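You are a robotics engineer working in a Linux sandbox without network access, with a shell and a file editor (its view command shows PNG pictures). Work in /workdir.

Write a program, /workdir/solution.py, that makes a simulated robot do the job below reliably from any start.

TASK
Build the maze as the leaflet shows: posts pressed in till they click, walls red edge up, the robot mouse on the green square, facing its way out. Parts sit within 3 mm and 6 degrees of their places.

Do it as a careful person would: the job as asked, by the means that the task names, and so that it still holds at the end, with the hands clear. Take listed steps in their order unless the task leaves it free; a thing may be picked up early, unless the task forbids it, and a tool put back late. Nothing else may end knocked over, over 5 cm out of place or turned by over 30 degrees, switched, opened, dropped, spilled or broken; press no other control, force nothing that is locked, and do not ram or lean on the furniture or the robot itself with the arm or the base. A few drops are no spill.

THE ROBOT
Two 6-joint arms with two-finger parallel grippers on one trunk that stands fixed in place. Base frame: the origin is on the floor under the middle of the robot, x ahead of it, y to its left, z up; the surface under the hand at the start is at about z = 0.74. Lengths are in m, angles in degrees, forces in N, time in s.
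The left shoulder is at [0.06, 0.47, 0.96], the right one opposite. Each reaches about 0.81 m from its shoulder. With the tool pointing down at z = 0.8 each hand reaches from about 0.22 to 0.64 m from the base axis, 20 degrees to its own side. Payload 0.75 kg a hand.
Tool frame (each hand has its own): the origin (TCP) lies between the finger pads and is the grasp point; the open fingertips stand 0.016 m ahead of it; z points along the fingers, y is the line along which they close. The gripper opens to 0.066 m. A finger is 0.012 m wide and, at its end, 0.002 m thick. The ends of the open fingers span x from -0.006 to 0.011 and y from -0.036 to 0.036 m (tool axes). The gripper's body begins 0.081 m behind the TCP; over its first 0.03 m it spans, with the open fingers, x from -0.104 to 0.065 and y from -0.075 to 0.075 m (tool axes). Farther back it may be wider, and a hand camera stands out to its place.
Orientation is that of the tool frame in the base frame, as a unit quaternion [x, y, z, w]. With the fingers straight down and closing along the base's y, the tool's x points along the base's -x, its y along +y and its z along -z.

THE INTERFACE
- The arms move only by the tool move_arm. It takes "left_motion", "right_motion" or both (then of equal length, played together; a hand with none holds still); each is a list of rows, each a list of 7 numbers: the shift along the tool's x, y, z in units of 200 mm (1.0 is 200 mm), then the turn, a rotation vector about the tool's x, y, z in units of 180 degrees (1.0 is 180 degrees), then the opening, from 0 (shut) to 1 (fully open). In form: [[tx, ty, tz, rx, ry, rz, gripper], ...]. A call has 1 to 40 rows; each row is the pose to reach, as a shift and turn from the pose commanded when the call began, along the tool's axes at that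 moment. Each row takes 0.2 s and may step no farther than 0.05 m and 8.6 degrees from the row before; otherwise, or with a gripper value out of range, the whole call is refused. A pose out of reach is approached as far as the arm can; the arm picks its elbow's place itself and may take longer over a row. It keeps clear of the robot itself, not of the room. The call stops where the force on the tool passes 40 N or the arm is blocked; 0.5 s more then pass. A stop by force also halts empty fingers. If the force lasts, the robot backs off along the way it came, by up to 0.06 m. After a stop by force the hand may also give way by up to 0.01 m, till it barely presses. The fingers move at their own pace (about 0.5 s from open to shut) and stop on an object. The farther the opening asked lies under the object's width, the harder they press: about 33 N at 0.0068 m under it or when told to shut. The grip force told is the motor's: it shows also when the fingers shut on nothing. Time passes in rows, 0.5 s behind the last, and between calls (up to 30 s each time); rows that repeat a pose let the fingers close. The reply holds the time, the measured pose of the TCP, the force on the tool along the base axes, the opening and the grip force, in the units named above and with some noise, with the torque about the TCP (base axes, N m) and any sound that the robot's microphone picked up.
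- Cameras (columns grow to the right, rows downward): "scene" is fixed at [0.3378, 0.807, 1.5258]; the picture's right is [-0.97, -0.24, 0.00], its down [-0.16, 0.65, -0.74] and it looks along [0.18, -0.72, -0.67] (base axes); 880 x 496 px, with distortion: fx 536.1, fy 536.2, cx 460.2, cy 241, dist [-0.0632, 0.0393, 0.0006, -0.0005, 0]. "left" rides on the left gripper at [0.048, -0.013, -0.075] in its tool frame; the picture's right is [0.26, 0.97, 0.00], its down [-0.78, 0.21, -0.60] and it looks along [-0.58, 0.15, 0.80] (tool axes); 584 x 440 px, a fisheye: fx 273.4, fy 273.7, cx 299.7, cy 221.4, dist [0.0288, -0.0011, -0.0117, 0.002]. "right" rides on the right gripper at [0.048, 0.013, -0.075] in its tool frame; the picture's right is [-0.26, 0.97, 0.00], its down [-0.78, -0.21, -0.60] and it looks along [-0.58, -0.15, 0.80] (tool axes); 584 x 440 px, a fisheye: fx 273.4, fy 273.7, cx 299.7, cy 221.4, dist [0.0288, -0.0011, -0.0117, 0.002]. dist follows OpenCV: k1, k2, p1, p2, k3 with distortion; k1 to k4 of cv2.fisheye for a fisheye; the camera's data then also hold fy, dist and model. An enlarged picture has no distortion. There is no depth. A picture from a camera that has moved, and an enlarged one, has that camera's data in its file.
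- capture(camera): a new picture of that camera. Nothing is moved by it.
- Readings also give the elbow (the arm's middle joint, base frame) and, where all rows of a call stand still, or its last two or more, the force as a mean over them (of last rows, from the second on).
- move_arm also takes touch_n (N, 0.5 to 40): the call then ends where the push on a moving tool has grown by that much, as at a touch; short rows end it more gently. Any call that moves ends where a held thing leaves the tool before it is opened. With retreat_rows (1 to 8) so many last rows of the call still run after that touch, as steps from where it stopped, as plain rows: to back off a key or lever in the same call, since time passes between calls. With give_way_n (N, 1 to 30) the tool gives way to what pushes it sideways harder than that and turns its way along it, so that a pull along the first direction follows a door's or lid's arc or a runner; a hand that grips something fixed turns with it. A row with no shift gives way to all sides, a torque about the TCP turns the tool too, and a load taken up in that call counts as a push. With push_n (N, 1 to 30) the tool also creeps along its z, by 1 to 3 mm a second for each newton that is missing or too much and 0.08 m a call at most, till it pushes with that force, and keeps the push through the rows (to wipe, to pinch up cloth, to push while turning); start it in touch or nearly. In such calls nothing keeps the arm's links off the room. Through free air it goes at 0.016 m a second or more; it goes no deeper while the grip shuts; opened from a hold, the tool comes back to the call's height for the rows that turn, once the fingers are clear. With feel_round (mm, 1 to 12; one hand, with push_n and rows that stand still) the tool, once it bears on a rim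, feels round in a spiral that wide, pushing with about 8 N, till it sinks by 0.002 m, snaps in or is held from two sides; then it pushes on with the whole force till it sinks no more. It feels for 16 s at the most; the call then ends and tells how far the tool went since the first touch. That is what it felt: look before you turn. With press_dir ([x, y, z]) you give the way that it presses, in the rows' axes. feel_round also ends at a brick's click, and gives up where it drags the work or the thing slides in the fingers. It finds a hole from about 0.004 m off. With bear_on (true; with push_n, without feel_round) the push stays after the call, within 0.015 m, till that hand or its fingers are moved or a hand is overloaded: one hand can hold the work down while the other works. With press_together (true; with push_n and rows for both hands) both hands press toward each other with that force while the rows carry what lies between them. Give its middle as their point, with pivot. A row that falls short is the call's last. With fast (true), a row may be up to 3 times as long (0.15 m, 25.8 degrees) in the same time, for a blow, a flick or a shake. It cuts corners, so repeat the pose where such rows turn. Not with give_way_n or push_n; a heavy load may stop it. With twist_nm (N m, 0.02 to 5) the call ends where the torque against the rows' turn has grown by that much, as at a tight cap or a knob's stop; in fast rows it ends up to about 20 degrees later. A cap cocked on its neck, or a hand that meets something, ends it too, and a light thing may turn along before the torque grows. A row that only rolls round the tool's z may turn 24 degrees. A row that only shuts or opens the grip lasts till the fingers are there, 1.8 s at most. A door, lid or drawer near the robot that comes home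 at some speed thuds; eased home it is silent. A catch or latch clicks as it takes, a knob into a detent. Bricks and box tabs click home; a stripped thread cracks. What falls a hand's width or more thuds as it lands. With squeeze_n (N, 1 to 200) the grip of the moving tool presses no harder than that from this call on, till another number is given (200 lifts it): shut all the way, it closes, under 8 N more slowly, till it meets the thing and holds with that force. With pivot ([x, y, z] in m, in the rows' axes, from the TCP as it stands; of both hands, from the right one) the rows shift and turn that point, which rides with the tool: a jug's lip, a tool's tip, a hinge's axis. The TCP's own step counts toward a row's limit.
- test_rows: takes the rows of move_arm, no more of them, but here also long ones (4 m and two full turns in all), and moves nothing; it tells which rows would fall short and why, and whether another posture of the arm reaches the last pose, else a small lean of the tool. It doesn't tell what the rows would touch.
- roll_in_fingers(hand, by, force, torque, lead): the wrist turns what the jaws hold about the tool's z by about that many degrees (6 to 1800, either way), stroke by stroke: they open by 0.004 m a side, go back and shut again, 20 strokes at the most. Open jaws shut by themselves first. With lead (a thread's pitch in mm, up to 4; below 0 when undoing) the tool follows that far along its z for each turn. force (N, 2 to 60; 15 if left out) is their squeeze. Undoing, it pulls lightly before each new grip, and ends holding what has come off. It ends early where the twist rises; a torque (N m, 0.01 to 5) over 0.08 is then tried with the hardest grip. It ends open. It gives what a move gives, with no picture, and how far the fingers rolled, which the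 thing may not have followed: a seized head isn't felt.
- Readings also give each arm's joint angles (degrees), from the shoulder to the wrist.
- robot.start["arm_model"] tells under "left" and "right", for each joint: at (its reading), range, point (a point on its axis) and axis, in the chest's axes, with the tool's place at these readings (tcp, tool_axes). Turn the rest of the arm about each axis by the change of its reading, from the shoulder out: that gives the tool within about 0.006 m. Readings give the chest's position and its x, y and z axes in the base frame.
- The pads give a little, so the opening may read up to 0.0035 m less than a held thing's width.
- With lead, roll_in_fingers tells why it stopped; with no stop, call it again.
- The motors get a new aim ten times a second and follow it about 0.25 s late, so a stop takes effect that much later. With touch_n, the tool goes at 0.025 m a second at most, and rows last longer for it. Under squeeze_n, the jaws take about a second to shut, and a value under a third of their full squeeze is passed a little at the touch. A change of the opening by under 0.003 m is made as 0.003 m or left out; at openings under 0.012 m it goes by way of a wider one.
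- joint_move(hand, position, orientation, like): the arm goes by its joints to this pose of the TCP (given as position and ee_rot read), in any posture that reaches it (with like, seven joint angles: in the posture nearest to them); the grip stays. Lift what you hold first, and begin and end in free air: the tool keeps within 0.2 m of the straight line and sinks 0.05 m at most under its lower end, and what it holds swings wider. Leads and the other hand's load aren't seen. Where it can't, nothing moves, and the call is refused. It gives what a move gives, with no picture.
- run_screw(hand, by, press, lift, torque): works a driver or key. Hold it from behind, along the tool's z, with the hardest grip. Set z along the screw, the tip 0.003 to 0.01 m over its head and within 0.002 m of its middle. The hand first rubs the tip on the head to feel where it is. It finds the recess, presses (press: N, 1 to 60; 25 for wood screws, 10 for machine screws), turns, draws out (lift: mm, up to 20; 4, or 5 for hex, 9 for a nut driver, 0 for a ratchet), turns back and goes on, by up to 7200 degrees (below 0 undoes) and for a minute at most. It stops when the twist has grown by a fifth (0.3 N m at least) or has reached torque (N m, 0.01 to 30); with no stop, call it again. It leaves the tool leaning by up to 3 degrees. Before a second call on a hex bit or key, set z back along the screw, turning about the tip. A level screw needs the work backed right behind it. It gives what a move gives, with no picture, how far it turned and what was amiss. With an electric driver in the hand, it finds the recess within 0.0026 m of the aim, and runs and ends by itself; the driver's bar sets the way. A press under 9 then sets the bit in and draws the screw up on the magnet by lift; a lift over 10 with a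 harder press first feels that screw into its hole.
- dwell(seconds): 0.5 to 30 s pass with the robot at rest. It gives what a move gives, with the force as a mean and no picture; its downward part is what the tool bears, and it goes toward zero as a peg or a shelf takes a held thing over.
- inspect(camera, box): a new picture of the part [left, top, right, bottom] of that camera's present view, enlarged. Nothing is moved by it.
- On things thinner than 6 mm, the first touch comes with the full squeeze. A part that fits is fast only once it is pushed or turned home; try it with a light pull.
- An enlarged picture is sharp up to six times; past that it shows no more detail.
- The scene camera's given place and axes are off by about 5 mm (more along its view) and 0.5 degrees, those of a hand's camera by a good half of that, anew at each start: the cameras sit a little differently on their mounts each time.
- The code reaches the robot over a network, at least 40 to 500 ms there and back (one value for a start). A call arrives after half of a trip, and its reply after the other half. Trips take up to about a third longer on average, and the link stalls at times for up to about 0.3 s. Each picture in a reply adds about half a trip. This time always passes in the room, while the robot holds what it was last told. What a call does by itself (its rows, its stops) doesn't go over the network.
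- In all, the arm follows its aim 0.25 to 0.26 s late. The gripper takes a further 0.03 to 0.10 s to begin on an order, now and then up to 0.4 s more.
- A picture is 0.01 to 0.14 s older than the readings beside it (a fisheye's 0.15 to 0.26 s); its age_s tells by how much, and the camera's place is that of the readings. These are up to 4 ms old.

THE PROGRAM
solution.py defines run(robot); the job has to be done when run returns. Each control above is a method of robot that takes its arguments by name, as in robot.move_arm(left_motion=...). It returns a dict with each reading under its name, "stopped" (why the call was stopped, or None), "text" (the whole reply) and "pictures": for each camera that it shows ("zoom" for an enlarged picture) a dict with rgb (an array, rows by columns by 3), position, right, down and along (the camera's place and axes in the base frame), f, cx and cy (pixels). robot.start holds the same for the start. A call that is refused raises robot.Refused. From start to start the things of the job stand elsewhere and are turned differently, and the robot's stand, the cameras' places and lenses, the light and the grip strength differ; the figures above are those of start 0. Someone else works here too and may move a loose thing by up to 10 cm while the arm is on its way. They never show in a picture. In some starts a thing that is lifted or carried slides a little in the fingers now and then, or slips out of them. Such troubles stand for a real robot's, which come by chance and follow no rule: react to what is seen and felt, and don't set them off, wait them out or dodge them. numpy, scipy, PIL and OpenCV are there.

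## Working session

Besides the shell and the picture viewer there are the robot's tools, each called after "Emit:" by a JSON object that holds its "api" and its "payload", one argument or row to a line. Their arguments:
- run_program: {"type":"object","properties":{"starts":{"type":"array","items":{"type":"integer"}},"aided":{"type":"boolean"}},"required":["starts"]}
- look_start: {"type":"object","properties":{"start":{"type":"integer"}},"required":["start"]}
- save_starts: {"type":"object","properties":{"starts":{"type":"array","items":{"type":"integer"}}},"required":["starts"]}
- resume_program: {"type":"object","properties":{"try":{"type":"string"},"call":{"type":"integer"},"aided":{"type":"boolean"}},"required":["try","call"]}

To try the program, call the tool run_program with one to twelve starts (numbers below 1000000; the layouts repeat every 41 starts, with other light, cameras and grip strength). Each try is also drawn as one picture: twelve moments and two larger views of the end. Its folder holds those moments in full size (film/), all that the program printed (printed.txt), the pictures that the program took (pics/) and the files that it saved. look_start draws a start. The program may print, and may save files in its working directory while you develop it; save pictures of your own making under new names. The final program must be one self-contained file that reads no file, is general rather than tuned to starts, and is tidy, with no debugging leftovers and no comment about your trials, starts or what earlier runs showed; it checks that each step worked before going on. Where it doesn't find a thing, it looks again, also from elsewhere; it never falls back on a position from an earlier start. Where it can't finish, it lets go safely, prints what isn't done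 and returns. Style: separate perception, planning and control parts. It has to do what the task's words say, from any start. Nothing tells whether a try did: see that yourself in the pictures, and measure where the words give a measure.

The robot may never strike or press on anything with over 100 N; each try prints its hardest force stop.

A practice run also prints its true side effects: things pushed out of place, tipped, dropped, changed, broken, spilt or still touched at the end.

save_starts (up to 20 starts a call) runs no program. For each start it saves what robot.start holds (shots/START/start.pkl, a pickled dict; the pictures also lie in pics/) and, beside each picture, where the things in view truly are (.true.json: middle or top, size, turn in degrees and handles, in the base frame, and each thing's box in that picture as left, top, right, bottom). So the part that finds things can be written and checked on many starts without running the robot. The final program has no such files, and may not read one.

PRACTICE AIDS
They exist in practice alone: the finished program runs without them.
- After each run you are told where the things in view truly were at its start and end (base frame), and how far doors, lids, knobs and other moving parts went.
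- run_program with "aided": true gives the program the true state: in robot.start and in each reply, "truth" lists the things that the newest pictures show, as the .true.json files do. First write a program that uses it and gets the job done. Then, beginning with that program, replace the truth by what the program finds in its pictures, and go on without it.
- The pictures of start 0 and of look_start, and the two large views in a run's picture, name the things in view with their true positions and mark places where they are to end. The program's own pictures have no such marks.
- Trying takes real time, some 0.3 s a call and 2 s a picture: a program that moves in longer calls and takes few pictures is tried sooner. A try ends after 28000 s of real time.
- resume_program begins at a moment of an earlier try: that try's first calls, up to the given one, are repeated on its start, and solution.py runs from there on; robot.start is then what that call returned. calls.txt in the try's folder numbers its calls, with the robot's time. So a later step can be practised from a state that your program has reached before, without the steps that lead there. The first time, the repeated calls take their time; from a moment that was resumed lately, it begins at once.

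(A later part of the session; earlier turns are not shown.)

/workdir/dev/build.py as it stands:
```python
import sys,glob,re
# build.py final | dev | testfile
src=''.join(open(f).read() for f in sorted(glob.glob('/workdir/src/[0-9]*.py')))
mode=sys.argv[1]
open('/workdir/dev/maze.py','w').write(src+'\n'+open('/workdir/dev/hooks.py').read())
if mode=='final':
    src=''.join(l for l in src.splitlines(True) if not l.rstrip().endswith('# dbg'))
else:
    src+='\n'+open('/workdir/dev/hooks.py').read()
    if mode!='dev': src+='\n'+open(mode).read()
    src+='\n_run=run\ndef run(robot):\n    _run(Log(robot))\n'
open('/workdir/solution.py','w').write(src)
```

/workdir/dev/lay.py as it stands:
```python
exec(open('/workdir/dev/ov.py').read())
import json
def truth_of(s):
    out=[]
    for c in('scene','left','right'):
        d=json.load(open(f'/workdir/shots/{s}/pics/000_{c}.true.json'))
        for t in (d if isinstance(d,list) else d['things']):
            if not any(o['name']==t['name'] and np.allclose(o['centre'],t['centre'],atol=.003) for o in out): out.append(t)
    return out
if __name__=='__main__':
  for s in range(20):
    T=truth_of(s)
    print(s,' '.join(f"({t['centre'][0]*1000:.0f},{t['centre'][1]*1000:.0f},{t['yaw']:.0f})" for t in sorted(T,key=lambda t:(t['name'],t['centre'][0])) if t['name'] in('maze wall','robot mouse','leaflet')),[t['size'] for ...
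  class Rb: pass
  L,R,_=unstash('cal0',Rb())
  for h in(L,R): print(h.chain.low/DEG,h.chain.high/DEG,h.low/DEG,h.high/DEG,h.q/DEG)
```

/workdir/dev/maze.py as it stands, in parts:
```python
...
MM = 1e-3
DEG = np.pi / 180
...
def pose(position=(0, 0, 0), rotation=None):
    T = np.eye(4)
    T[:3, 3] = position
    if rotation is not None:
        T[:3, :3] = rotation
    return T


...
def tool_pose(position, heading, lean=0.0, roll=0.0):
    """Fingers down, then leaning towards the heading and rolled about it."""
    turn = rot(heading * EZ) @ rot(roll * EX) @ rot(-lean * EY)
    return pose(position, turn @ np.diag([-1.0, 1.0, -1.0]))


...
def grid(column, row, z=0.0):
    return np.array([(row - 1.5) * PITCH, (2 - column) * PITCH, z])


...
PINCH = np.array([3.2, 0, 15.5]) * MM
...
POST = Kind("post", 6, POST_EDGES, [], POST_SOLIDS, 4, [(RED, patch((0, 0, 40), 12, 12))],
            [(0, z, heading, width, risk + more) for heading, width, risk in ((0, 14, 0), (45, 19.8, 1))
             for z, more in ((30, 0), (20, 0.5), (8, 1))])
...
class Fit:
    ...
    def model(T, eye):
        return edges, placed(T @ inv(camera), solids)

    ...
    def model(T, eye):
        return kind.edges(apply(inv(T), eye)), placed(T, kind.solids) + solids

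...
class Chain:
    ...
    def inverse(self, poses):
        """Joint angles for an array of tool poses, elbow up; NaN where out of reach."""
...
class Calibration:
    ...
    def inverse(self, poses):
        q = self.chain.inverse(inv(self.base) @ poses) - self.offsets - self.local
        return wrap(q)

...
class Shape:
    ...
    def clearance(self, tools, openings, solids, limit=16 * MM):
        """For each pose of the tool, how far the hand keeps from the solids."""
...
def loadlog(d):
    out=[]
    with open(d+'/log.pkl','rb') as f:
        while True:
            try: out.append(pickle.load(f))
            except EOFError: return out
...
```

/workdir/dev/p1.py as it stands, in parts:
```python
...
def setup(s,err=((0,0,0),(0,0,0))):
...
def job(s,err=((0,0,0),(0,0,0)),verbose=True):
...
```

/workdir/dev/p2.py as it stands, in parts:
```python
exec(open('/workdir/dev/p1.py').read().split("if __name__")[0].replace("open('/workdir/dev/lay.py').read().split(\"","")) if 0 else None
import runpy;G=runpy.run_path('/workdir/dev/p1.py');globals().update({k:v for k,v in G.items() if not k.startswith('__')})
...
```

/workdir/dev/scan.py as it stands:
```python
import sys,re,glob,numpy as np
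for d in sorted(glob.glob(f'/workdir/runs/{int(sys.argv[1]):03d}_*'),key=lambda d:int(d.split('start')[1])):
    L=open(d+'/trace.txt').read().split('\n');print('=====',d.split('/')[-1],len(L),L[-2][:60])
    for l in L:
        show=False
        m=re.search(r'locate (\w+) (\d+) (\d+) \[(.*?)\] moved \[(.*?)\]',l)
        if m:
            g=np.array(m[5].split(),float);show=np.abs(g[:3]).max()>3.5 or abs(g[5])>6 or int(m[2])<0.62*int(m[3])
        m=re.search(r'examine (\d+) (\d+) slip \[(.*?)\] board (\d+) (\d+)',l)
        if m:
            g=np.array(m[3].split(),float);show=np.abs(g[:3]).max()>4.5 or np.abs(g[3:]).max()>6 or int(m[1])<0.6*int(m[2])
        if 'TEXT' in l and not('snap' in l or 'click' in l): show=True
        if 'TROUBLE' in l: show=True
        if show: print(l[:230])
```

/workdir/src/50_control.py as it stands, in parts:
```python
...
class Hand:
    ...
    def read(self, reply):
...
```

View /workdir/pics/sheet.png

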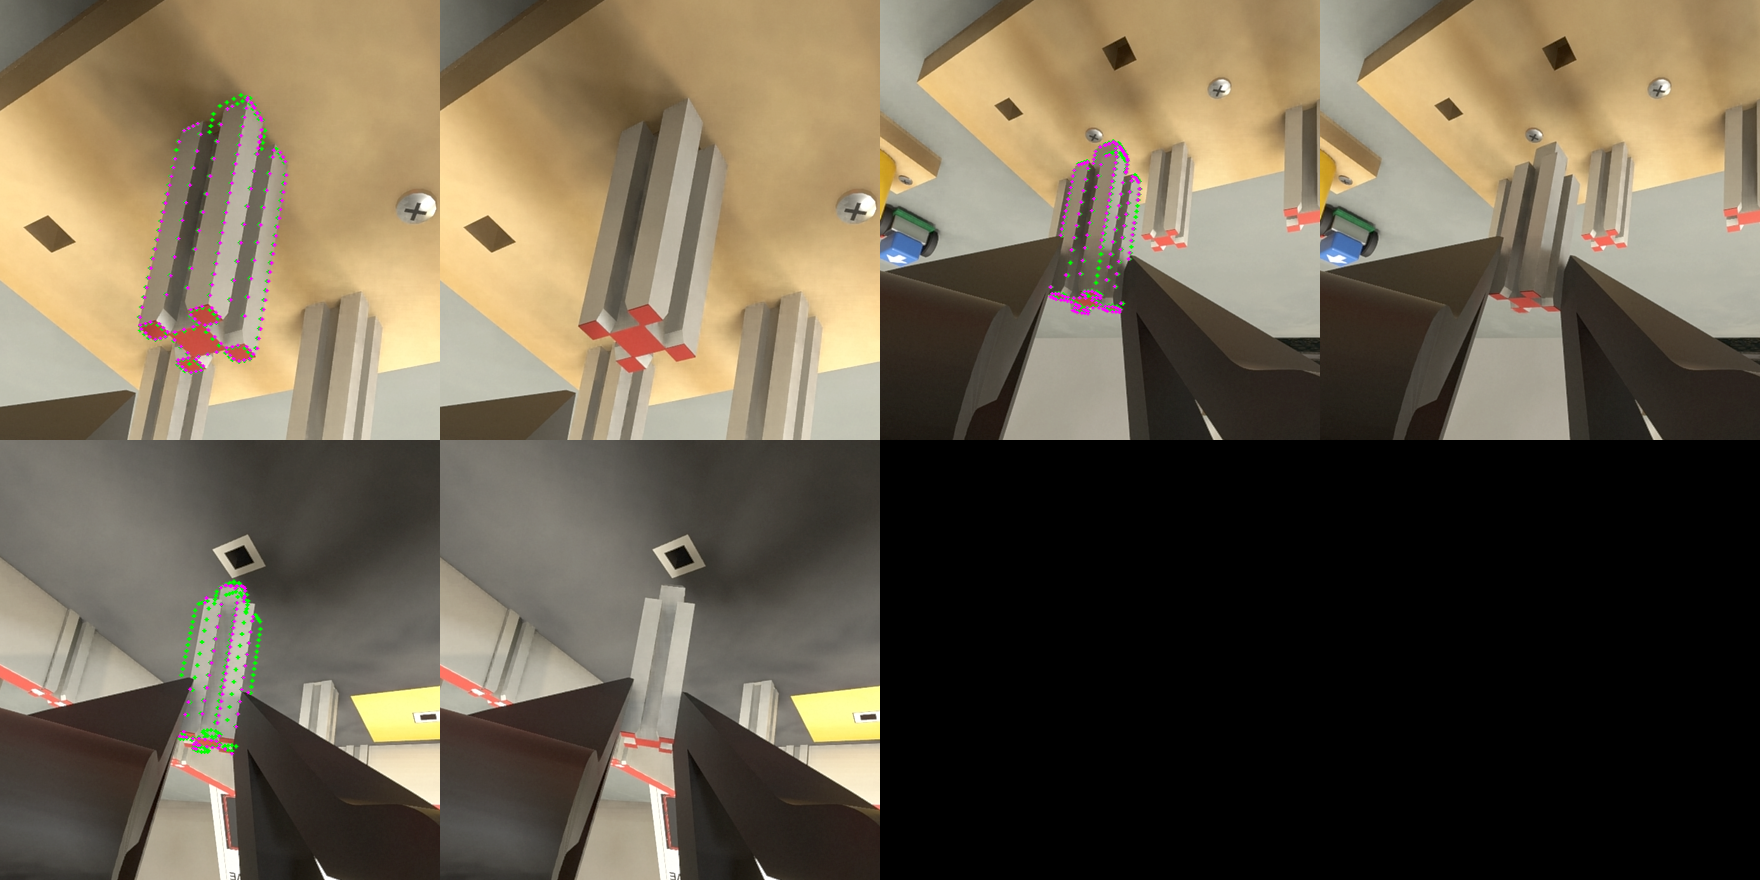

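```bash
cd /workdir; cat > dev/h2.py <<'E'
exec(open('/workdir/dev/ov.py').read())
import sys
d=sys.argv[1];a,b=int(sys.argv[2]),int(sys.argv[3]);n=0
for name,kw,r in loadlog(d):
    if name in('keep','start'): continue
    n+=1
    if a<=n<=b:
        h='left' if 'left_motion' in kw else 'right' if 'right_motion' in kw else None
        if h: print(n,name,h,len(kw[h+'_motion']),'t',r['clock'],np.round(r[h+'_position'],3),'w',r[h+'_grip_width'],'F',r[h+'_finger_force'],r[h+'_force'],r['stopped'],r.get('heard'))
        else: print(n,name,r.get('clock'))
E
python3 dev/h2.py runs/051_start9 184 194; for s in 2 7; do grep -B12 -A3 'left the tool' runs/051_start$s/trace.txt | cut -c1-200 | head -18; done; grep -h 'clasp' runs/0{47,51}_*/trace.txt | awk '{print $5}' | sort | uniq -c
```

```text
184 move_arm left 1 t 264.5 [0.5  0.26 0.8 ] w 0.0334 F 0.1 [-5.7, 4.4, 4.1] None None
185 move_arm left 2 t 265.9 [0.5  0.26 0.8 ] w 0.0184 F 28.9 [-5.6, 3.9, 1.9] None None
186 move_arm left 2 t 267.0 [0.5  0.26 0.8 ] w 0.0184 F 28.7 [4.6, -5.5, -6.0] None None
187 move_arm left 1 t 268.0 [0.5  0.26 0.81] w 0.0184 F 28.6 [4.1, -4.2, -6.0] None None
188 move_arm left 4 t 269.5 [0.5  0.27 0.84] w 0.0184 F 28.5 [-0.7, -0.5, -5.1] None None
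189 inspect None
190 move_arm left 21 t 274.9 [ 0.5  -0.08  0.83] w 0.0133 F 29.1 [-10.4, 13.3, 2.1] None None
191 inspect None
192 move_arm left 5 t 278.7 [ 0.5  -0.08  0.82] w 0.0133 F 28.9 [-10.4, 13.8, 2.3] None None
193 inspect None
194 move_arm left 5 t 282.4 [ 0.5  -0.08  0.82] w 0.0133 F 29.0 [-10.0, 15.2, 2.2] None None
[501 p94]    down 15.46 [-3.18 -2.86 16.37]
[502 p94]    down 6.23 [-0.72 -2.75  7.23]
[503 p94]    down 1.62 [ 0.82 -2.75  1.5 ]
[504 p94]    down 0.00 [ 1.38 -1.67 -0.18]
[505 p94]    fix [ 1.55 -1.76 -0.18]
[506 p94]    fix [ 1.65 -1.79 -0.19]
[507 p94]    fix [ 1.79 -1.82 -0.29]
[508 p94] clasp 10.80 12.00 [-3.72 -1.11  3.98] [ 0.49  0.05 -0.02]
[509 p94]    draw [-0.41 -0.04  7.15] [-1.5 -0.8 -5. ]
[511 p95] examine 60 68 slip [-1.23 -1.55 -0.39  1.47  0.19 -0.62] board 22 43 [ 0.08 -0.01 -0.03] at [-207.04 -280.02   29.95] TRUE d [-0.1 -2.1  1.3] dyaw -0.7 tilt 9/9.2
[511 p95] CHECKPOINT taken 511
[511 p95] == PUT wall goal [90.    1.04 31.09] r lean 50 hd 10 roll 11 J2 66 J4 -45 J5 41 cost 7.28
[512 p95] TEXT move_arm stopped in row 4 (right hand): the held thing left the tool; the commanded pose is now the measured one ['stopped in row 4 (right hand): the held thing left the tool; the comma
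[513 p95] TROUBLE the right arm was held up: stopped in row 4 (right hand): the held thing left the tool; the commanded pose is now the measured one
[514 p95] CHECKPOINT recovered 514
[515 p95] survey (np.float64(-0.15707240230337088), np.float64(-0.28197392235625734)) None right
[517 p96] survey (-0.16, -0.27) None right
[155 p53] locate post 176 177 [-105.85  275.05    0.18] moved [-0.72  0.25  0.18  0.14 -0.21  0.22] TRUE d [ 0.9 -0.   0.3] dyaw -0.1 tilt 0/0.2
[155 p53]    from [-9.04  2.5  29.46]
[156 p53]    down 13.23 [-1.07 -1.02 12.69]
[157 p53]    down 5.11 [ 0.47 -1.16  5.56]
[158 p53]    down 1.06 [ 0.76 -1.02  2.1 ]
[159 p53]    down 0.00 [ 0.95 -0.7  -0.08]
[160 p53] clasp 18.20 19.80 [-5.67  5.15  2.99] [ 0.29 -0.01 -0.29]
[161 p53]    draw [-0.77 -0.15  3.67] [-0.1 -0.7 -5.3]
[162 p53]    draw [-1.23  0.65 11.91] [ 1.   0.2 -6.3]
[164 p54] examine 173 189 slip [ 0.07  0.64 -1.01 -0.77 -0.45 -0.42] board 0 0 [ 0. -0.  0.] at [-108.1   277.26   44.81] TRUE d [ 0.9  0.2 -0.3] dyaw -0.2 tilt 2/1.9
[164 p54] CHECKPOINT taken 164
[164 p54] == PUT post goal [45.   0.   1.5] l lean 40 hd -46 roll -0 J2 64 J4 7 J5 33 cost 2.42
[165 p54] TEXT move_arm stopped in row 13 (left hand): the held thing left the tool; the commanded pose is now the measured one ['stopped in row 13 (left hand): the held thing left the tool; the comma
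[166 p54] TROUBLE the left arm was held up: stopped in row 13 (left hand): the held thing left the tool; the commanded pose is now the measured one
[167 p54] CHECKPOINT recovered 167
[168 p54] survey (np.float64(0.02171830664133233), np.float64(0.02509489711811732)) None left
[170 p55] survey (0, 0) None left
     83 12.00
     57 14.00
     29 19.80
     26 20.00
     10 24.00
      1 30.00
```

```bash
cd /workdir; python3 dev/scan.py 47 | cut -c1-170 | awk '/=====/{n=0} {if(n++<9)print}'; python3 dev/scan.py 51 | cut -c1-170| awk '/=====/{n=0} {if(n++<7)print}'; grep 'p93\] == TAKE' runs/051_start2/trace.txt;  grep -h '== TAKE' runs/051_start2/trace.txt | tail -3
```

```text
===== 047_start1 672 [663 p119] CHECKPOINT built 663
[466 p91] locate wall 79 86 [  29.94 -313.17  -12.55] moved [-1.11  6.67 -0.55  0.17 -0.03 -0.03] TRUE d [-0.9 -0.8  0.6] dyaw -0.2 tilt 0/0.2
===== 047_start2 656 [650 p116] CHECKPOINT built 650
[440 p86] examine 73 84 slip [ 6.46  0.79  2.59 -0.95  8.71  1.14] board 156 162 [ 0.01 -0.15  0.17] at [-100.71  100.01   48.19] TRUE d [-0.4 -0.4  0.1] dyaw -0.4 tilt 9
[626 p111] locate mouse 110 211 [162.27 354.   -11.76] moved [-1.64 -0.39  0.24 -0.09 -0.04 -0.1 ] TRUE d [22.1  9.6  0. ] dyaw -179.6 tilt 0/0.1
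[634 p112] examine 77 157 slip [ 2.82  2.15 -2.51 -3.74 14.83  1.1 ] board 0 0 [-0. -0.  0.] at [164.2  350.27  34.84] TRUE d [20.1 11.  -2.4] dyaw -179.3 tilt 5/9.5
[636 p113] examine 63 116 slip [-16.5   -0.16  -0.6   -1.24 -24.56  -2.71] board 88 96 [-0.39  0.31 -0.02] at [-109.4   138.76   26.65] TRUE d [-18.4  -0.2   9.6] dyaw 17
[638 p114] examine 56 107 slip [ -6.17   1.23  -2.49  -2.2  -14.28   0.74] board 65 86 [ 0.26  0.19 -0.26] at [-98.05 141.78  21.51] TRUE d [-19.2   0.8   9.6] dyaw 178.8
[640 p115] examine 38 109 slip [-5.22  0.64  4.96 -0.33 -7.13  0.79] board 67 85 [ 0.01  0.06 -0.1 ] at [-90.73 141.5   20.92] TRUE d [-22.6   0.4   9.3] dyaw 178.9 tilt 
[650 p116] locate mouse 20 199 [-95.51 136.43  -0.14] moved [-5.51  1.43 -0.14 -0.19 -0.01  0.78] TRUE d [-12.    2.5  10.4] dyaw 173.2 tilt 94/0.2
===== 047_start3 701 [686 p121] CHECKPOINT built 686
[686 p121] locate mouse 117 210 [-89.48 134.9   -0.2 ] moved [ 0.52 -0.1  -0.2  -0.16  0.24 -0.37] TRUE d [-1.1  0.1  0.5] dyaw 0.4 tilt 0/0.3
===== 047_start4 632 [628 p114] CHECKPOINT built 628
===== 047_start5 97 [168 p85] locate post 0 178 [75.61 51.91  0.  ] moved [0. 0.
[168 p85] locate post 0 178 [75.61 51.91  0.  ] moved [0. 0. 0. 0. 0. 0.] TRUE d [-80.6 223.1   0.5] dyaw 5.9 tilt 0/0.0
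===== 047_start6 620 [613 p111] CHECKPOINT built 613
===== 051_start2 547 [590 p127] survey (0.05, 0.45) -1 left
[512 p95] TEXT move_arm stopped in row 4 (right hand): the held thing left the tool; the commanded pose is now the measured one ['stopped in row 4 (right hand): the held 
[513 p95] TROUBLE the right arm was held up: stopped in row 4 (right hand): the held thing left the tool; the commanded pose is now the measured one
===== 051_start5 728 [760 p159] survey (0.05, 0.45) -1 left
[444 p88] TROUBLE the wall has slid in the fingers
[498 p97] examine 43 52 slip [ 5.11  0.57 -2.16 -0.2   5.16  0.36] board 224 251 [-0.12 -0.53  0.91] at [77.98 -3.52 53.33] TRUE d [ 1.2 -1.  -0.1] dyaw 0.1 tilt 8/8.9
[498 p97] TROUBLE the wall has slid in the fingers
===== 051_start7 175 [249 p86] survey (0.05, -0.45) -1 right
[165 p54] TEXT move_arm stopped in row 13 (left hand): the held thing left the tool; the commanded pose is now the measured one ['stopped in row 13 (left hand): the held 
[166 p54] TROUBLE the left arm was held up: stopped in row 13 (left hand): the held thing left the tool; the commanded pose is now the measured one
===== 051_start8 743 [719 p128] review mouse on the green square 194 223 [ 0.73  
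[676 p119] examine 149 187 slip [ 0.7  -3.42  0.99  7.05 -0.54 -5.  ] board 0 0 [-0.  0.  0.] at [186.95 308.14  37.51] TRUE d [-0.1  0.1 -1.3] dyaw -0.3 tilt 1/1.1
===== 051_start9 407 [416 p148]    down 0.00 [ 0.45 -0.5   0.25]
[191 p58] examine 64 167 slip [-5.64  0.13  9.92  6.92 -0.28  6.74] board 155 170 [0.3  0.17 0.23] at [-50.91 -85.3   27.99] TRUE d [ 2.9 -1.8 -1.5] dyaw -32.7 tilt 3/0.3
[193 p59] examine 63 171 slip [-1.69  2.48  6.33 -4.13  3.23 -6.03] board 156 167 [-0.16  0.13 -0.17] at [-48.95 -84.22  27.3 ] TRUE d [ 3.  -1.9 -1.8] dyaw -32.2 tilt 3/
[195 p60] examine 66 176 slip [-2.27 -2.83 -0.89 -2.87 -5.62 -3.06] board 152 166 [0.29 0.31 0.33] at [-49.97 -84.35  26.2 ] TRUE d [ 3.  -1.7 -1.7] dyaw -32.0 tilt 3/0.4
[197 p61] examine 70 176 slip [ 4.73 -0.87 -1.38  3.48 13.56 -0.39] board 143 153 [ 0.11 -0.32 -0.6 ] at [-50.76 -82.52  22.49] TRUE d [ 2.8 -1.5 -1. ] dyaw -32.0 tilt 3/
[199 p62] examine 65 173 slip [ 0.88 -0.42 -0.73  2.23  2.69  1.05] board 151 165 [0.04 0.11 0.27] at [-49.68 -84.51  25.96] TRUE d [ 2.7 -1.6 -1.5] dyaw -32.1 tilt 3/0.4
[201 p63] examine 66 172 slip [-6.18  0.42 11.01  6.91  0.34  6.88] board 154 162 [-0.02  0.08 -0.09] at [-48.67 -83.97  26.22] TRUE d [ 2.7 -2.  -1.7] dyaw -32.2 tilt 3/
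===== 051_start10 773 [752 p131] review mouse on the green square 169 231 [-0.19 -
[679 p118] TROUBLE the beacon has slid in the fingers
===== 051_start11 763 [743 p127] TEXT move_arm None ['stops so far: 3, the hardest
[468 p90] examine 69 78 slip [17.23 -0.52  4.5  -0.42 15.65 -0.24] board 52 111 [0.45 0.61 1.27] at [-110.25 -323.07   15.22] TRUE d [ 0.7 -1.2  0.5] dyaw 0.4 tilt 16/15.
[686 p121] locate beacon 122 154 [ 89.41 -46.08   1.4 ] moved [-0.13 -0.76 -1.6   0.17 -0.29 -7.91] TRUE d [ 1.2  1.2 -1.6] dyaw 3.4 tilt 0/1.9
[719 p125] TEXT move_arm stopped in row 1 (right hand): the force on the tool passed its limit at 40 N (the readings are from after the stop); the commanded pose is now t
[720 p125] TEXT joint_move None ['stops so far: 1, the hardest at 40 N']
[720 p125] TROUBLE the right arm was held up: stopped in row 1 (right hand): the force on the tool passed its limit at 40 N (the readings are from after the stop); the co
[721 p125] TEXT dwell None ['stops so far: 1, the hardest at 40 N']
===== 051_start12 762 [741 p137] review mouse on the green square 171 232 [-0.2   
[194 p58] examine 173 186 slip [ 0.2  -0.46  0.27  8.7   0.14  8.91] board 180 202 [-0.06  0.45  0.2 ] at [-51.31 -85.34  24.99] TRUE d [ 0.1  0.1 -0.5] dyaw -0.6 tilt 1/
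[194 p58] TROUBLE the post has slid in the fingers
[394 p84] TROUBLE the wall has slid in the fingers
[641 p118] locate beacon 115 146 [ 89.56 -45.15   2.21] moved [ 0.2   0.19 -1.33 -0.17  0.02 -6.23] TRUE d [ 1.5  0.3 -2.4] dyaw -2.1 tilt 0/3.4
[497 p93] == TAKE wall [-205.12 -281.66  -12.  ] r lean 50 hd 80 roll 10 J2 27 J4 90 J5 51 [-31.   0.  31.] skew 10.00 cost 3.28
[448 p85] == TAKE wall [ -18.4  -271.95  -12.  ] r lean 15 hd 98 roll 0 J2 44 J4 20 J5 59 [ 0.  0. 31.] skew 0.00 cost 0.16
[467 p89] == TAKE wall [-209.5    -0.23  -12.86] l lean 15 hd -89 roll 0 J2 44 J4 11 J5 47 [ 0.  0. 31.] skew 0.00 cost 0.00
[497 p93] == TAKE wall [-205.12 -281.66  -12.  ] r lean 50 hd 80 roll 10 J2 27 J4 90 J5 51 [-31.   0.  31.] skew 10.00 cost 3.28
```

```bash
cd /workdir; cat dev/p1.py dev/util.py | head -80; grep -h '== ' runs/051_start8/trace.txt | cut -c1-170
```

```text
exec(open('/workdir/dev/lay.py').read().split("if __name__")[0])
import time
def setup(s,err=((0,0,0),(0,0,0))):
    class Rb: start=pickle.load(open(f'/workdir/shots/{s}/start.pkl','rb'))
    hs=[Hand(Rb,n) for n in('left','right')];hs[0].other,hs[1].other=hs[1],hs[0]
    for h,e in zip(hs,err): h.model.restart(pose(-np.array([.56,0,.752])-np.array(e)*MM))
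    parts=[]
    for t in truth_of(s):
        p=W(0,t['centre']);y=t['yaw']*DEG
        if t['name']=='maze wall': parts.append([WALL,upright((*p[:2],TABLE),y)])
        if t['name']=='maze post': parts.append([POST,upright((*p[:2],0))])
        if t['name']=='goal beacon': parts.append([BEACON,upright((*p[:2],0))])
        if t['name']=='robot mouse': parts.append([MOUSE,upright((*p[:2],TABLE),y+90*DEG)@pose((-.0015,0,0))])
    fixed=RIM_SOLIDS+[box((-600,600),(-700,700),(-100,-12)),box((-150,150),(-205,205),(-12,0)),box((-900,-345),(-700,700),(-12,105)),Solid(np.array([(x+.45*z,y,z) for x in(.18,.3) for y in(-.19,.19) for z in(-.012,.26)]))]
    fixed+=[box((-28,28),(-28,28),(-12,0)).at(T) for k,T in parts if k.pegged]
    return hs,parts,fixed
def desc(h,T):
    q=h.model.inverse(T[None])[0]/DEG;z=T[:3,2]
    return f"{h.name[0]} lean {np.degrees(np.arctan2(-T[2,0],-T[2,2])):.0f} hd {np.degrees(np.arctan2(z[1],z[0])):.0f} roll {np.degrees(np.arcsin(T[2,1])):.0f} J2 {q[1]:.0f} J4 {q[3]:.0f} J5 {q[4]:.0f}"
MEET=meeting_poses([(-0.16,0,0.1)])
def job(s,err=((0,0,0),(0,0,0)),verbose=True):
    hs,parts,fixed=setup(s,err);done=[];worst=0
    goals=[(POST,hole(grid(*p),POST)) for p in POST_HOLES]+[(WALL,slots(wall_place(*l))) for l in WALL_LINES]+[(BEACON,hole(grid(*GOLD_CELL),BEACON)),(MOUSE,Place(pose(grid(*GREEN_CELL))))]
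    for n,(kind,goal) in enumerate(goals):
        t0=time.time()
        sol=lambda wo:fixed+[x for p in parts+done if p is not wo for x in placed(p[1],p[0].solids)]
        relays=[hole(grid(*p),POST) for p in POST_HOLES[n+1:]] if kind is POST else [] if kind is BEACON else [Place(upright((-.21,y,TABLE),a*DEG)) for y in(0,) for a in range(0,360//len(kind.twins),15)]
        r=Route(hs,kind,goal,relays,MEET,sol(None));t1=time.time()
        cand=[p for p in parts if p[0] is kind];line=''
        for it in range(4):
            ch=[(h,ways_to_take(h,kind,p[1],sol(p),not kind.pegged)) for p in cand for h in hs]
            try: i,k=r.pick(ch)
            except Trouble as e: line+=' FAIL '+str(e);part=cand[0];worst=99;break
            h,o=ch[i];part=cand[i//2];g=kind.grasps[k];w=kind.widths[k]
            line+=f" | take {np.round(part[1][:2,3]/MM)} pin {np.round(apply(g,PINCH)[[0,2]]/MM)} {desc(h,o.tools[k])} skew {np.linalg.norm(gap6(o.tools[k],o.parts[k]@g)[3:])/DEG:.0f} c{o.costs[k]:.1f}";worst=max(worst,o.costs[k])
            r.solids=sol(part)
            c,pl,T,op=r.put(h,g,w)
            if not np.isfinite(c):
                c,T,g2,w=r.handover(h,g,w,1);line+=f" | HAND c{c:.1f} {desc(h,T@g)} {desc(h.other,T@g2)} pin {np.round(apply(g2,PINCH)[[0,2]]/MM)}";h=h.other;g=g2;c,pl,T,op=r.put(h,g,w)
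            c-=r.onward[r.places.index(pl)];worst=max(worst,c)
            line+=f" | put{'' if pl is goal else ' relay'} {desc(h,T@g)} z {T[2,3]/MM:.0f} c{c:.1f}"
            part[1]=pl.pose;cand=[part]
            if pl is goal: break
        parts[:]=[p for p in parts if p is not part];done.append([kind,goal.pose])
        if kind is POST:
            try: h,T=way_to_press(hs,apply(goal.pose,[0,0,2*kind.middle[2]+kind.peg]),sol(None));line+=' | press '+desc(h,T)
            except Trouble: line+=' NOPRESS'
        if verbose is True or kind in verbose: print(s,kind.name,n,f'{t1-t0:.1f}+{time.time()-t1:.1f}s',line,flush=True)
    return worst
if __name__=='__main__':
    for s in sys.argv[1:]: print('WORST',s,job(int(s),((5,-3,-2),(5,3,0))),flush=True)
def W(h,p): return np.array(p)-[0.56,0,0.752]
def look_pose(h,target,offset):
    # camera looks at target from offset
    d=-unit(np.array(offset,float));best=None
    for lean in np.arange(-20,100,5):
      for hd in np.arange(-180,180,10):
        T=tool_pose((0,0,0),hd*DEG,lean*DEG);C=T@h.model.mount
        if C[:3,2]@d<0.99: continue
        T[:3,3]=target+offset-C[:3,3]
        q,g=h.solve(T);c=np.linalg.norm(g[:3])*100+np.linalg.norm(g[3:])+0.01*np.abs(q-h.q).sum()+5*(1-C[:3,2]@d)
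        if best is None or c<best[0]: best=(c,q,T,hd,lean)
    trace('look',best[0],best[3:]);return best[1]
def zoom(h,p,half=50):
    v=View.__new__(View);v.lens=h.lens;v.pose=h.model.camera(h.q);uv=h.lens.project(apply(inv(v.pose),np.array([p])))[0]
    uv=np.clip(uv,half,np.array([584,440])-half)
    return h.picture((uv[0]-half,uv[1]-half,uv[0]+half,uv[1]+half))
def line_to(h,T,step=0.02,pace=0.04,rest=0):
    A=h.tool;g=gap6(T,A);n=max(1,int(np.ceil(max(np.linalg.norm(g[:3])/step,np.linalg.norm(g[3:])/0.2))));q=h.q;path=[]
    for k in range(1,n+1): q=h.solve(nudged(A,g*k/n),q)[0];path.append(q)
    h.travel(path,pace,rest)
def hover(h,pt,goal,tol=0.6*MM,n=6,zt=2*MM):
    for k in range(n):
        e=apply(h.tool,pt)-goal;trace(' hov',e/MM)
        if np.hypot(*e[:2])<tol and abs(e[2])<zt: return
        h.steer(pt,goal)
def posts(robot): return [t for t in robot.truth if t['name']=='maze post']
PINCH=np.array([3.2*MM,0,15.5*MM])
def pinch_pose(p,hd,ln,roll=0): return tool_pose(p,hd*DEG,ln*DEG,roll*DEG)@pose(-PINCH)
def near_truth(robot,name,h,p):
[73 p43] == TAKE post [ -5.1  274.48   0.  ] l lean 40 hd -90 roll 0 J2 45 J4 47 J5 58 [ 0.  0. 30.] skew 0.00 cost 0.30
[85 p45] == PUT post relay [-45.    0.    1.5] l lean 40 hd -89 roll 0 J2 58 J4 41 J5 48 cost 7.42
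[100 p47] == TAKE post [-45.42   0.77   1.96] r lean 30 hd 45 roll 0 J2 54 J4 -2 J5 39 [ 0.  0. 30.] skew 0.00 cost 1.22
[115 p49] == PUT post goal [ 45.  -90.    1.5] r lean 25 hd 46 roll 0 J2 62 J4 6 J5 54 cost 1.36
[141 p51] == TAKE post [-104.97  274.63    0.  ] l lean 40 hd 45 roll 0 J2 34 J4 -54 J5 54 [ 0.  0. 30.] skew 0.00 cost 1.67
[153 p53] == PUT post goal [45.   0.   1.5] l lean 40 hd -45 roll 0 J2 64 J4 4 J5 33 cost 2.45
[181 p55] == TAKE post [-55.05 274.59   0.  ] l lean 40 hd 45 roll 0 J2 39 J4 -53 J5 55 [ 0.  0. 30.] skew 0.00 cost 1.55
[192 p57] == PUT post goal [-45.  -90.    1.5] l lean 39 hd -46 roll -1 J2 66 J4 -8 J5 36 cost 2.68
[219 p59] == TAKE post [ -5.25 324.62   0.  ] l lean 40 hd -89 roll 0 J2 45 J4 46 J5 61 [ 0.  0. 30.] skew 0.00 cost 0.34
[231 p61] == PUT post goal [45.  90.   1.5] l lean 40 hd -1 roll -1 J2 57 J4 -42 J5 41 cost 0.53
[258 p63] == TAKE post [-54.82 324.66   0.  ] l lean 40 hd -90 roll 0 J2 38 J4 49 J5 56 [ 0.  0. 30.] skew 0.00 cost 0.42
[269 p65] == PUT post goal [-45.    0.    1.5] l lean 40 hd -92 roll -1 J2 59 J4 41 J5 50 cost 0.87
[299 p67] == TAKE post [-104.91  324.47    0.  ] l lean 15 hd -90 roll 0 J2 27 J4 20 J5 44 [ 0.  0. 30.] skew 0.00 cost 0.12
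[310 p69] == PUT post goal [-45.   90.    1.5] l lean 15 hd 0 roll 0 J2 52 J4 -14 J5 58 cost 0.05
[333 p71] == TAKE wall [ -46.25 -262.84  -12.  ] r lean 15 hd 93 roll 0 J2 40 J4 16 J5 55 [ 0.  0. 31.] skew 0.00 cost 0.10
[344 p73] == PUT wall relay [-210.    0.  -12.] r lean 15 hd 68 roll -2 J2 43 J4 2 J5 45 cost 6.93
[353 p75] == TAKE wall [-209.45    0.94  -12.77] l lean 35 hd -106 roll 0 J2 41 J4 47 J5 40 [-16.   0.  31.] skew 0.00 cost 0.42
[364 p77] == PUT wall goal [ 45. 135.  10.] l lean 34 hd -92 roll -1 J2 61 J4 34 J5 66 cost 1.59
[401 p80] == TAKE wall [ -99.87 -327.87  -12.  ] r lean 45 hd 102 roll 0 J2 40 J4 47 J5 67 [-16.   0.  31.] skew 0.00 cost 0.97
[412 p82] == PUT wall goal [-45.  45.  20.] r lean 45 hd 87 roll -2 J2 60 J4 45 J5 50 cost 1.86
[440 p85] == TAKE wall [  19.04 -289.37  -12.  ] r lean 15 hd 96 roll 0 J2 51 J4 15 J5 67 [ 0.  0. 31.] skew 0.00 cost 0.13
[453 p87] == PUT wall relay [-210.    0.  -12.] r lean 15 hd 85 roll -1 J2 44 J4 9 J5 48 cost 5.03
[462 p89] == TAKE wall [-209.23    2.54  -12.85] l lean 15 hd -90 roll 0 J2 44 J4 10 J5 46 [ 0.  0. 31.] skew 0.00 cost 0.00
[473 p91] == PUT wall goal [-90.  90.   0.] l lean 14 hd 1 roll 0 J2 46 J4 -15 J5 53 cost 0.02
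[493 p93] == TAKE wall [-194.41 -281.35  -12.  ] r lean 50 hd 88 roll 0 J2 29 J4 72 J5 54 [-31.   0.  31.] skew 0.00 cost 2.28
[507 p95] == PUT wall relay [-210.    0.  -12.] r lean 50 hd 87 roll -1 J2 37 J4 98 J5 34 cost 16.53
[519 p97] == TAKE wall [-208.36   -0.94  -12.11] l lean 50 hd -90 roll 0 J2 38 J4 95 J5 33 [-31.   0.  31.] skew 0.00 cost 2.25
[533 p99] == PUT wall goal [90.   -1.25 31.13] l lean 50 hd -8 roll -12 J2 67 J4 -48 J5 43 cost 8.88
[565 p102] == TAKE wall [  71.51 -292.66  -12.  ] r lean 40 hd 81 roll 0 J2 58 J4 43 J5 66 [-31.   0.  31.] skew 10.00 cost 2.66
[576 p104] == PUT wall goal [ 45.73 -45.    31.04] r lean 40 hd 83 roll -6 J2 64 J4 36 J5 62 cost 4.85
[592 p106] == TAKE wall [ 128.19 -301.48  -12.  ] r lean 30 hd 66 roll -10 J2 66 J4 29 J5 65 [-16.   0.  31.] skew 10.00 cost 3.77
[602 p108] == PUT wall goal [  0. -90.  10.] r lean 29 hd 2 roll 1 J2 50 J4 -28 J5 48 cost 0.36
[620 p110] == TAKE beacon [ 85.09 264.47   0.  ] l lean 55 hd -58 roll 0 J2 53 J4 82 J5 40 [ 0.  0. 12.] skew 0.00 cost 0.84
[637 p112] == HANDOVER 16.67 l lean 45 hd -107 roll -10 J2 41 J4 54 J5 52 r lean 53 hd 92 roll 11 J2 34 J4 71 J5 43
[650 p115] == PUT beacon goal [ 90.  -45.    1.5] r lean 44 hd 31 roll 1 J2 65 J4 -10 J5 31 cost 4.42
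[665 p117] == TAKE mouse [188.56 306.44 -12.  ] l lean 40 hd -34 roll 10 J2 63 J4 29 J5 33 [-8.  0. 25.] skew 10.00 cost 3.48
[676 p119] == PUT mouse relay [-210.    0.  -12.] l lean 40 hd -109 roll 9 J2 43 J4 57 J5 42 cost 6.21
[688 p121] == TAKE mouse [-208.89   -0.8   -11.68] l lean 5 hd -28 roll 0 J2 50 J4 -5 J5 60 [ 0.  0. 27.] skew 0.00 cost 0.63
[699 p123] == PUT mouse goal [-90.5 135.    0. ] l lean 6 hd 4 roll 0 J2 44 J4 -6 J5 57 cost 0.15
```

```bash
cd /workdir; python3 dev/build.py dev; cat > dev/p4.py <<'E'
exec(open('/workdir/dev/p1.py').read().split("if __name__=='__main__':\n    for s in sys")[0].replace("for n,(kind,goal) in enumerate(goals):","for n,(kind,goal) in enumerate(goals[:6]):"))
POST.risks[POST.widths>15*MM]+=float(sys.argv[1])
for err in(((5,-3,-2),(5,3,0)),((12,-8,-2),(12,8,0))):
    job(0,err)
E
python3 dev/p4.py 30 | cut -c1-330; grep -h calib runs/051_*/trace.txt | cut -c1-200 | sed 's/.*\] \[\(.*\)\] \[\(.*\)\]$/\1 | \2/'
```

```text
0 post 0 0.3+0.5s  | take [ -5. 275.] pin [ 0. 30.] l lean 40 hd -90 roll 0 J2 47 J4 48 J5 59 skew 0 c0.3 | put relay l lean 40 hd -90 roll 0 J2 60 J4 42 J5 51 z 2 c1.2 | take [-45.   0.] pin [ 0. 30.] r lean 45 hd 90 roll 0 J2 60 J4 51 J5 49 skew 0 c1.1 | put r lean 45 hd 0 roll 0 J2 58 J4 -50 J5 40 z 2 c0.8 | press r lean 35 h
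0 post 1 0.2+0.4s  | take [-105.  275.] pin [ 0. 30.] l lean 40 hd 45 roll 0 J2 35 J4 -52 J5 55 skew 0 c31.6 | put l lean 40 hd -45 roll 0 J2 67 J4 6 J5 36 z 2 c3.0 | press r lean 45 hd 30 roll 0 J2 64 J4 -19 J5 30
0 post 2 0.2+0.4s  | take [ -5. 325.] pin [ 0. 30.] l lean 40 hd -90 roll 0 J2 46 J4 47 J5 62 skew 0 c0.4 | put relay l lean 40 hd -90 roll 0 J2 60 J4 42 J5 51 z 2 c1.2 | take [-45.   0.] pin [ 0. 30.] r lean 40 hd 90 roll 0 J2 60 J4 42 J5 51 skew 0 c1.2 | put r lean 40 hd 0 roll 0 J2 46 J4 -52 J5 38 z 2 c0.2 | press r lean 20 h
0 post 3 0.2+0.2s  | take [-55. 275.] pin [ 0. 30.] l lean 40 hd -90 roll 0 J2 39 J4 52 J5 54 skew 0 c0.4 | put l lean 40 hd 0 roll 0 J2 59 J4 -40 J5 43 z 2 c0.9 | press l lean 35 hd -15 roll 0 J2 56 J4 -22 J5 38
0 post 4 0.1+0.2s  | take [-55. 325.] pin [ 0. 30.] l lean 40 hd -90 roll 0 J2 39 J4 50 J5 57 skew 0 c0.5 | put l lean 40 hd -90 roll 0 J2 60 J4 42 J5 51 z 2 c1.2 | press r lean 30 hd 45 roll 0 J2 54 J4 -1 J5 40
0 post 5 0.0+0.1s  | take [-105.  325.] pin [ 0. 30.] l lean 20 hd -90 roll 0 J2 28 J4 29 J5 45 skew 0 c0.2 | put l lean 20 hd 0 roll 0 J2 51 J4 -17 J5 54 z 2 c0.0 | press l lean 20 hd -45 roll 0 J2 47 J4 3 J5 46
0 post 0 0.3+0.5s  | take [ -5. 275.] pin [ 0. 30.] l lean 40 hd -90 roll 0 J2 48 J4 47 J5 60 skew 0 c0.3 | put relay l lean 40 hd -90 roll 0 J2 63 J4 41 J5 53 z 2 c1.8 | take [-45.   0.] pin [ 0. 30.] r lean 45 hd 90 roll 0 J2 62 J4 49 J5 50 skew 0 c1.6 | put r lean 45 hd 0 roll 0 J2 60 J4 -48 J5 41 z 2 c1.1 | press r lean 35 h
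0 post 1 0.2+0.4s  | take [-105.  275.] pin [ 0. 30.] l lean 45 hd 45 roll 0 J2 38 J4 -56 J5 58 skew 0 c31.8 | put l lean 45 hd -45 roll 0 J2 66 J4 8 J5 28 z 2 c3.8 | press r lean 45 hd 45 roll 0 J2 66 J4 8 J5 30
0 post 2 0.2+0.3s  | take [ -5. 325.] pin [ 0. 30.] l lean 40 hd -90 roll 0 J2 47 J4 46 J5 63 skew 0 c0.4 | put relay l lean 40 hd -90 roll 0 J2 63 J4 41 J5 53 z 2 c1.8 | take [-45.   0.] pin [ 0. 30.] r lean 40 hd 90 roll 0 J2 63 J4 41 J5 53 skew 0 c1.8 | put r lean 40 hd 0 roll 0 J2 48 J4 -51 J5 39 z 2 c0.2 | press r lean 20 h
0 post 3 0.1+0.2s  | take [-55. 275.] pin [ 0. 30.] l lean 40 hd -90 roll 0 J2 41 J4 52 J5 54 skew 0 c0.4 | put l lean 40 hd 0 roll 0 J2 61 J4 -38 J5 45 z 2 c1.3 | press l lean 35 hd -45 roll 0 J2 56 J4 12 J5 36
0 post 4 0.1+0.2s  | take [-55. 325.] pin [ 0. 30.] l lean 40 hd -90 roll 0 J2 40 J4 50 J5 57 skew 0 c0.4 | put l lean 40 hd -90 roll 0 J2 63 J4 41 J5 53 z 2 c1.8 | press r lean 35 hd 30 roll 0 J2 54 J4 -18 J5 36
0 post 5 0.0+0.1s  | take [-105.  325.] pin [ 0. 30.] l lean 20 hd -90 roll 0 J2 29 J4 28 J5 45 skew 0 c0.2 | put l lean 20 hd 0 roll 0 J2 53 J4 -17 J5 55 z 2 c0.1 | press l lean 20 hd -45 roll 0 J2 49 J4 3 J5 47
556.55  -8.44 751.41 | -0.06  0.12 -0.79
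561.25  -0.73 754.16 | -0.02 -0.08 -0.2 
554.04 -13.73 751.89 |  0.23 -0.16 -1.42
571.1  -25.55 751.93 |  0.36  0.25 -2.22
565.2   -1.81 753.31 | -0.05  0.03 -0.01
568.58 -13.37 752.73 |  0.39  0.34 -1.21
556.81  -1.47 751.44 | -0.01  0.07 -0.24
567.08  -7.59 753.06 | -0.02 -0.05 -0.72
559.03 -12.8  750.06 |  0.1   0.03 -1.29
550.22   5.82 752.26 | -0.06 -0.02  0.5 
552.81  -2.21 752.81 |  0.1  -0.13 -0.34
562.47  -2.7  751.51 |  0.13  0.19 -0.32
556.04  -2.31 752.26 |  0.2  -0.16 -0.32
563.04   5.13 752.4  | -0.05 -0.01  0.52
552.37  -3.5  751.77 | -0.05  0.05 -0.4 
558.58  -5.89 750.91 | -0.04 -0.01 -0.6 
```

```bash
cd /workdir; cat > dev/p5.py <<'E'
exec(open('/workdir/dev/p1.py').read().split("if __name__=='__main__':\n    for s in sys")[0])
hs,parts,fixed=setup(0)
h=hs[0]
for hd in(0,-45,-90):
  for lean in(40,45,50,55,60,65):
    T=tool_pose(grid(2,2,31.5*MM),hd*DEG,lean*DEG)@pose(-PINCH)
    print(hd,lean,h.model.inverse(T[None])[0]/DEG,h.shape.clearance(T[None],24*MM,fixed)/MM)
E
python3 dev/p5.py; grep -n -A48 'p124\] == PUT\|p123\] == PUT' runs/051_start11/trace.txt | cut -c1-200 | head -70
```

```text
0 40 [ 48.96    nan    nan -48.96 140.     0.  ] [10.]
0 45 [ 49.95    nan    nan -49.95 135.     0.  ] [10.]
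0 50 [ 50.89    nan    nan -50.89 130.     0.  ] [10.]
0 55 [ 51.75  76.02  26.54 -55.05  51.71  77.6 ] [10.]
0 60 [ 52.54  74.74  32.26 -64.75  49.46  87.16] [10.]
0 65 [ 53.23  74.83  35.41 -73.95  49.06  95.78] [10.]
-45 40 [39.79 64.48 42.    6.03 33.78 -9.01] [10.]
-45 45 [ 39.66  61.53  50.56   9.56  23.33 -12.57] [10.]
-45 50 [ 39.54  59.85  56.89  17.52  14.02 -20.54] [10.]
-45 55 [ 39.42  59.08  61.72  46.61   6.29 -49.64] [10.]
-45 60 [  39.32   59.03   65.38  130.97    6.52 -134.  ] [10.]
-45 65 [  39.22   59.61   68.02  157.07   13.55 -160.09] [10.]
-90 40 [ 31.51    nan    nan  58.49 140.     0.  ] [10.]
-90 45 [ 30.42    nan    nan  59.58 135.     0.  ] [10.]
-90 50 [ 29.4   nan   nan  60.6 130.    0. ] [10.]
-90 55 [ 28.46    nan    nan  61.54 125.     0.  ] [10.]
-90 60 [ 27.62    nan    nan  62.38 120.     0.  ] [10.]
-90 65 [ 26.88    nan    nan  63.12 115.     0.  ] [7.07]
```

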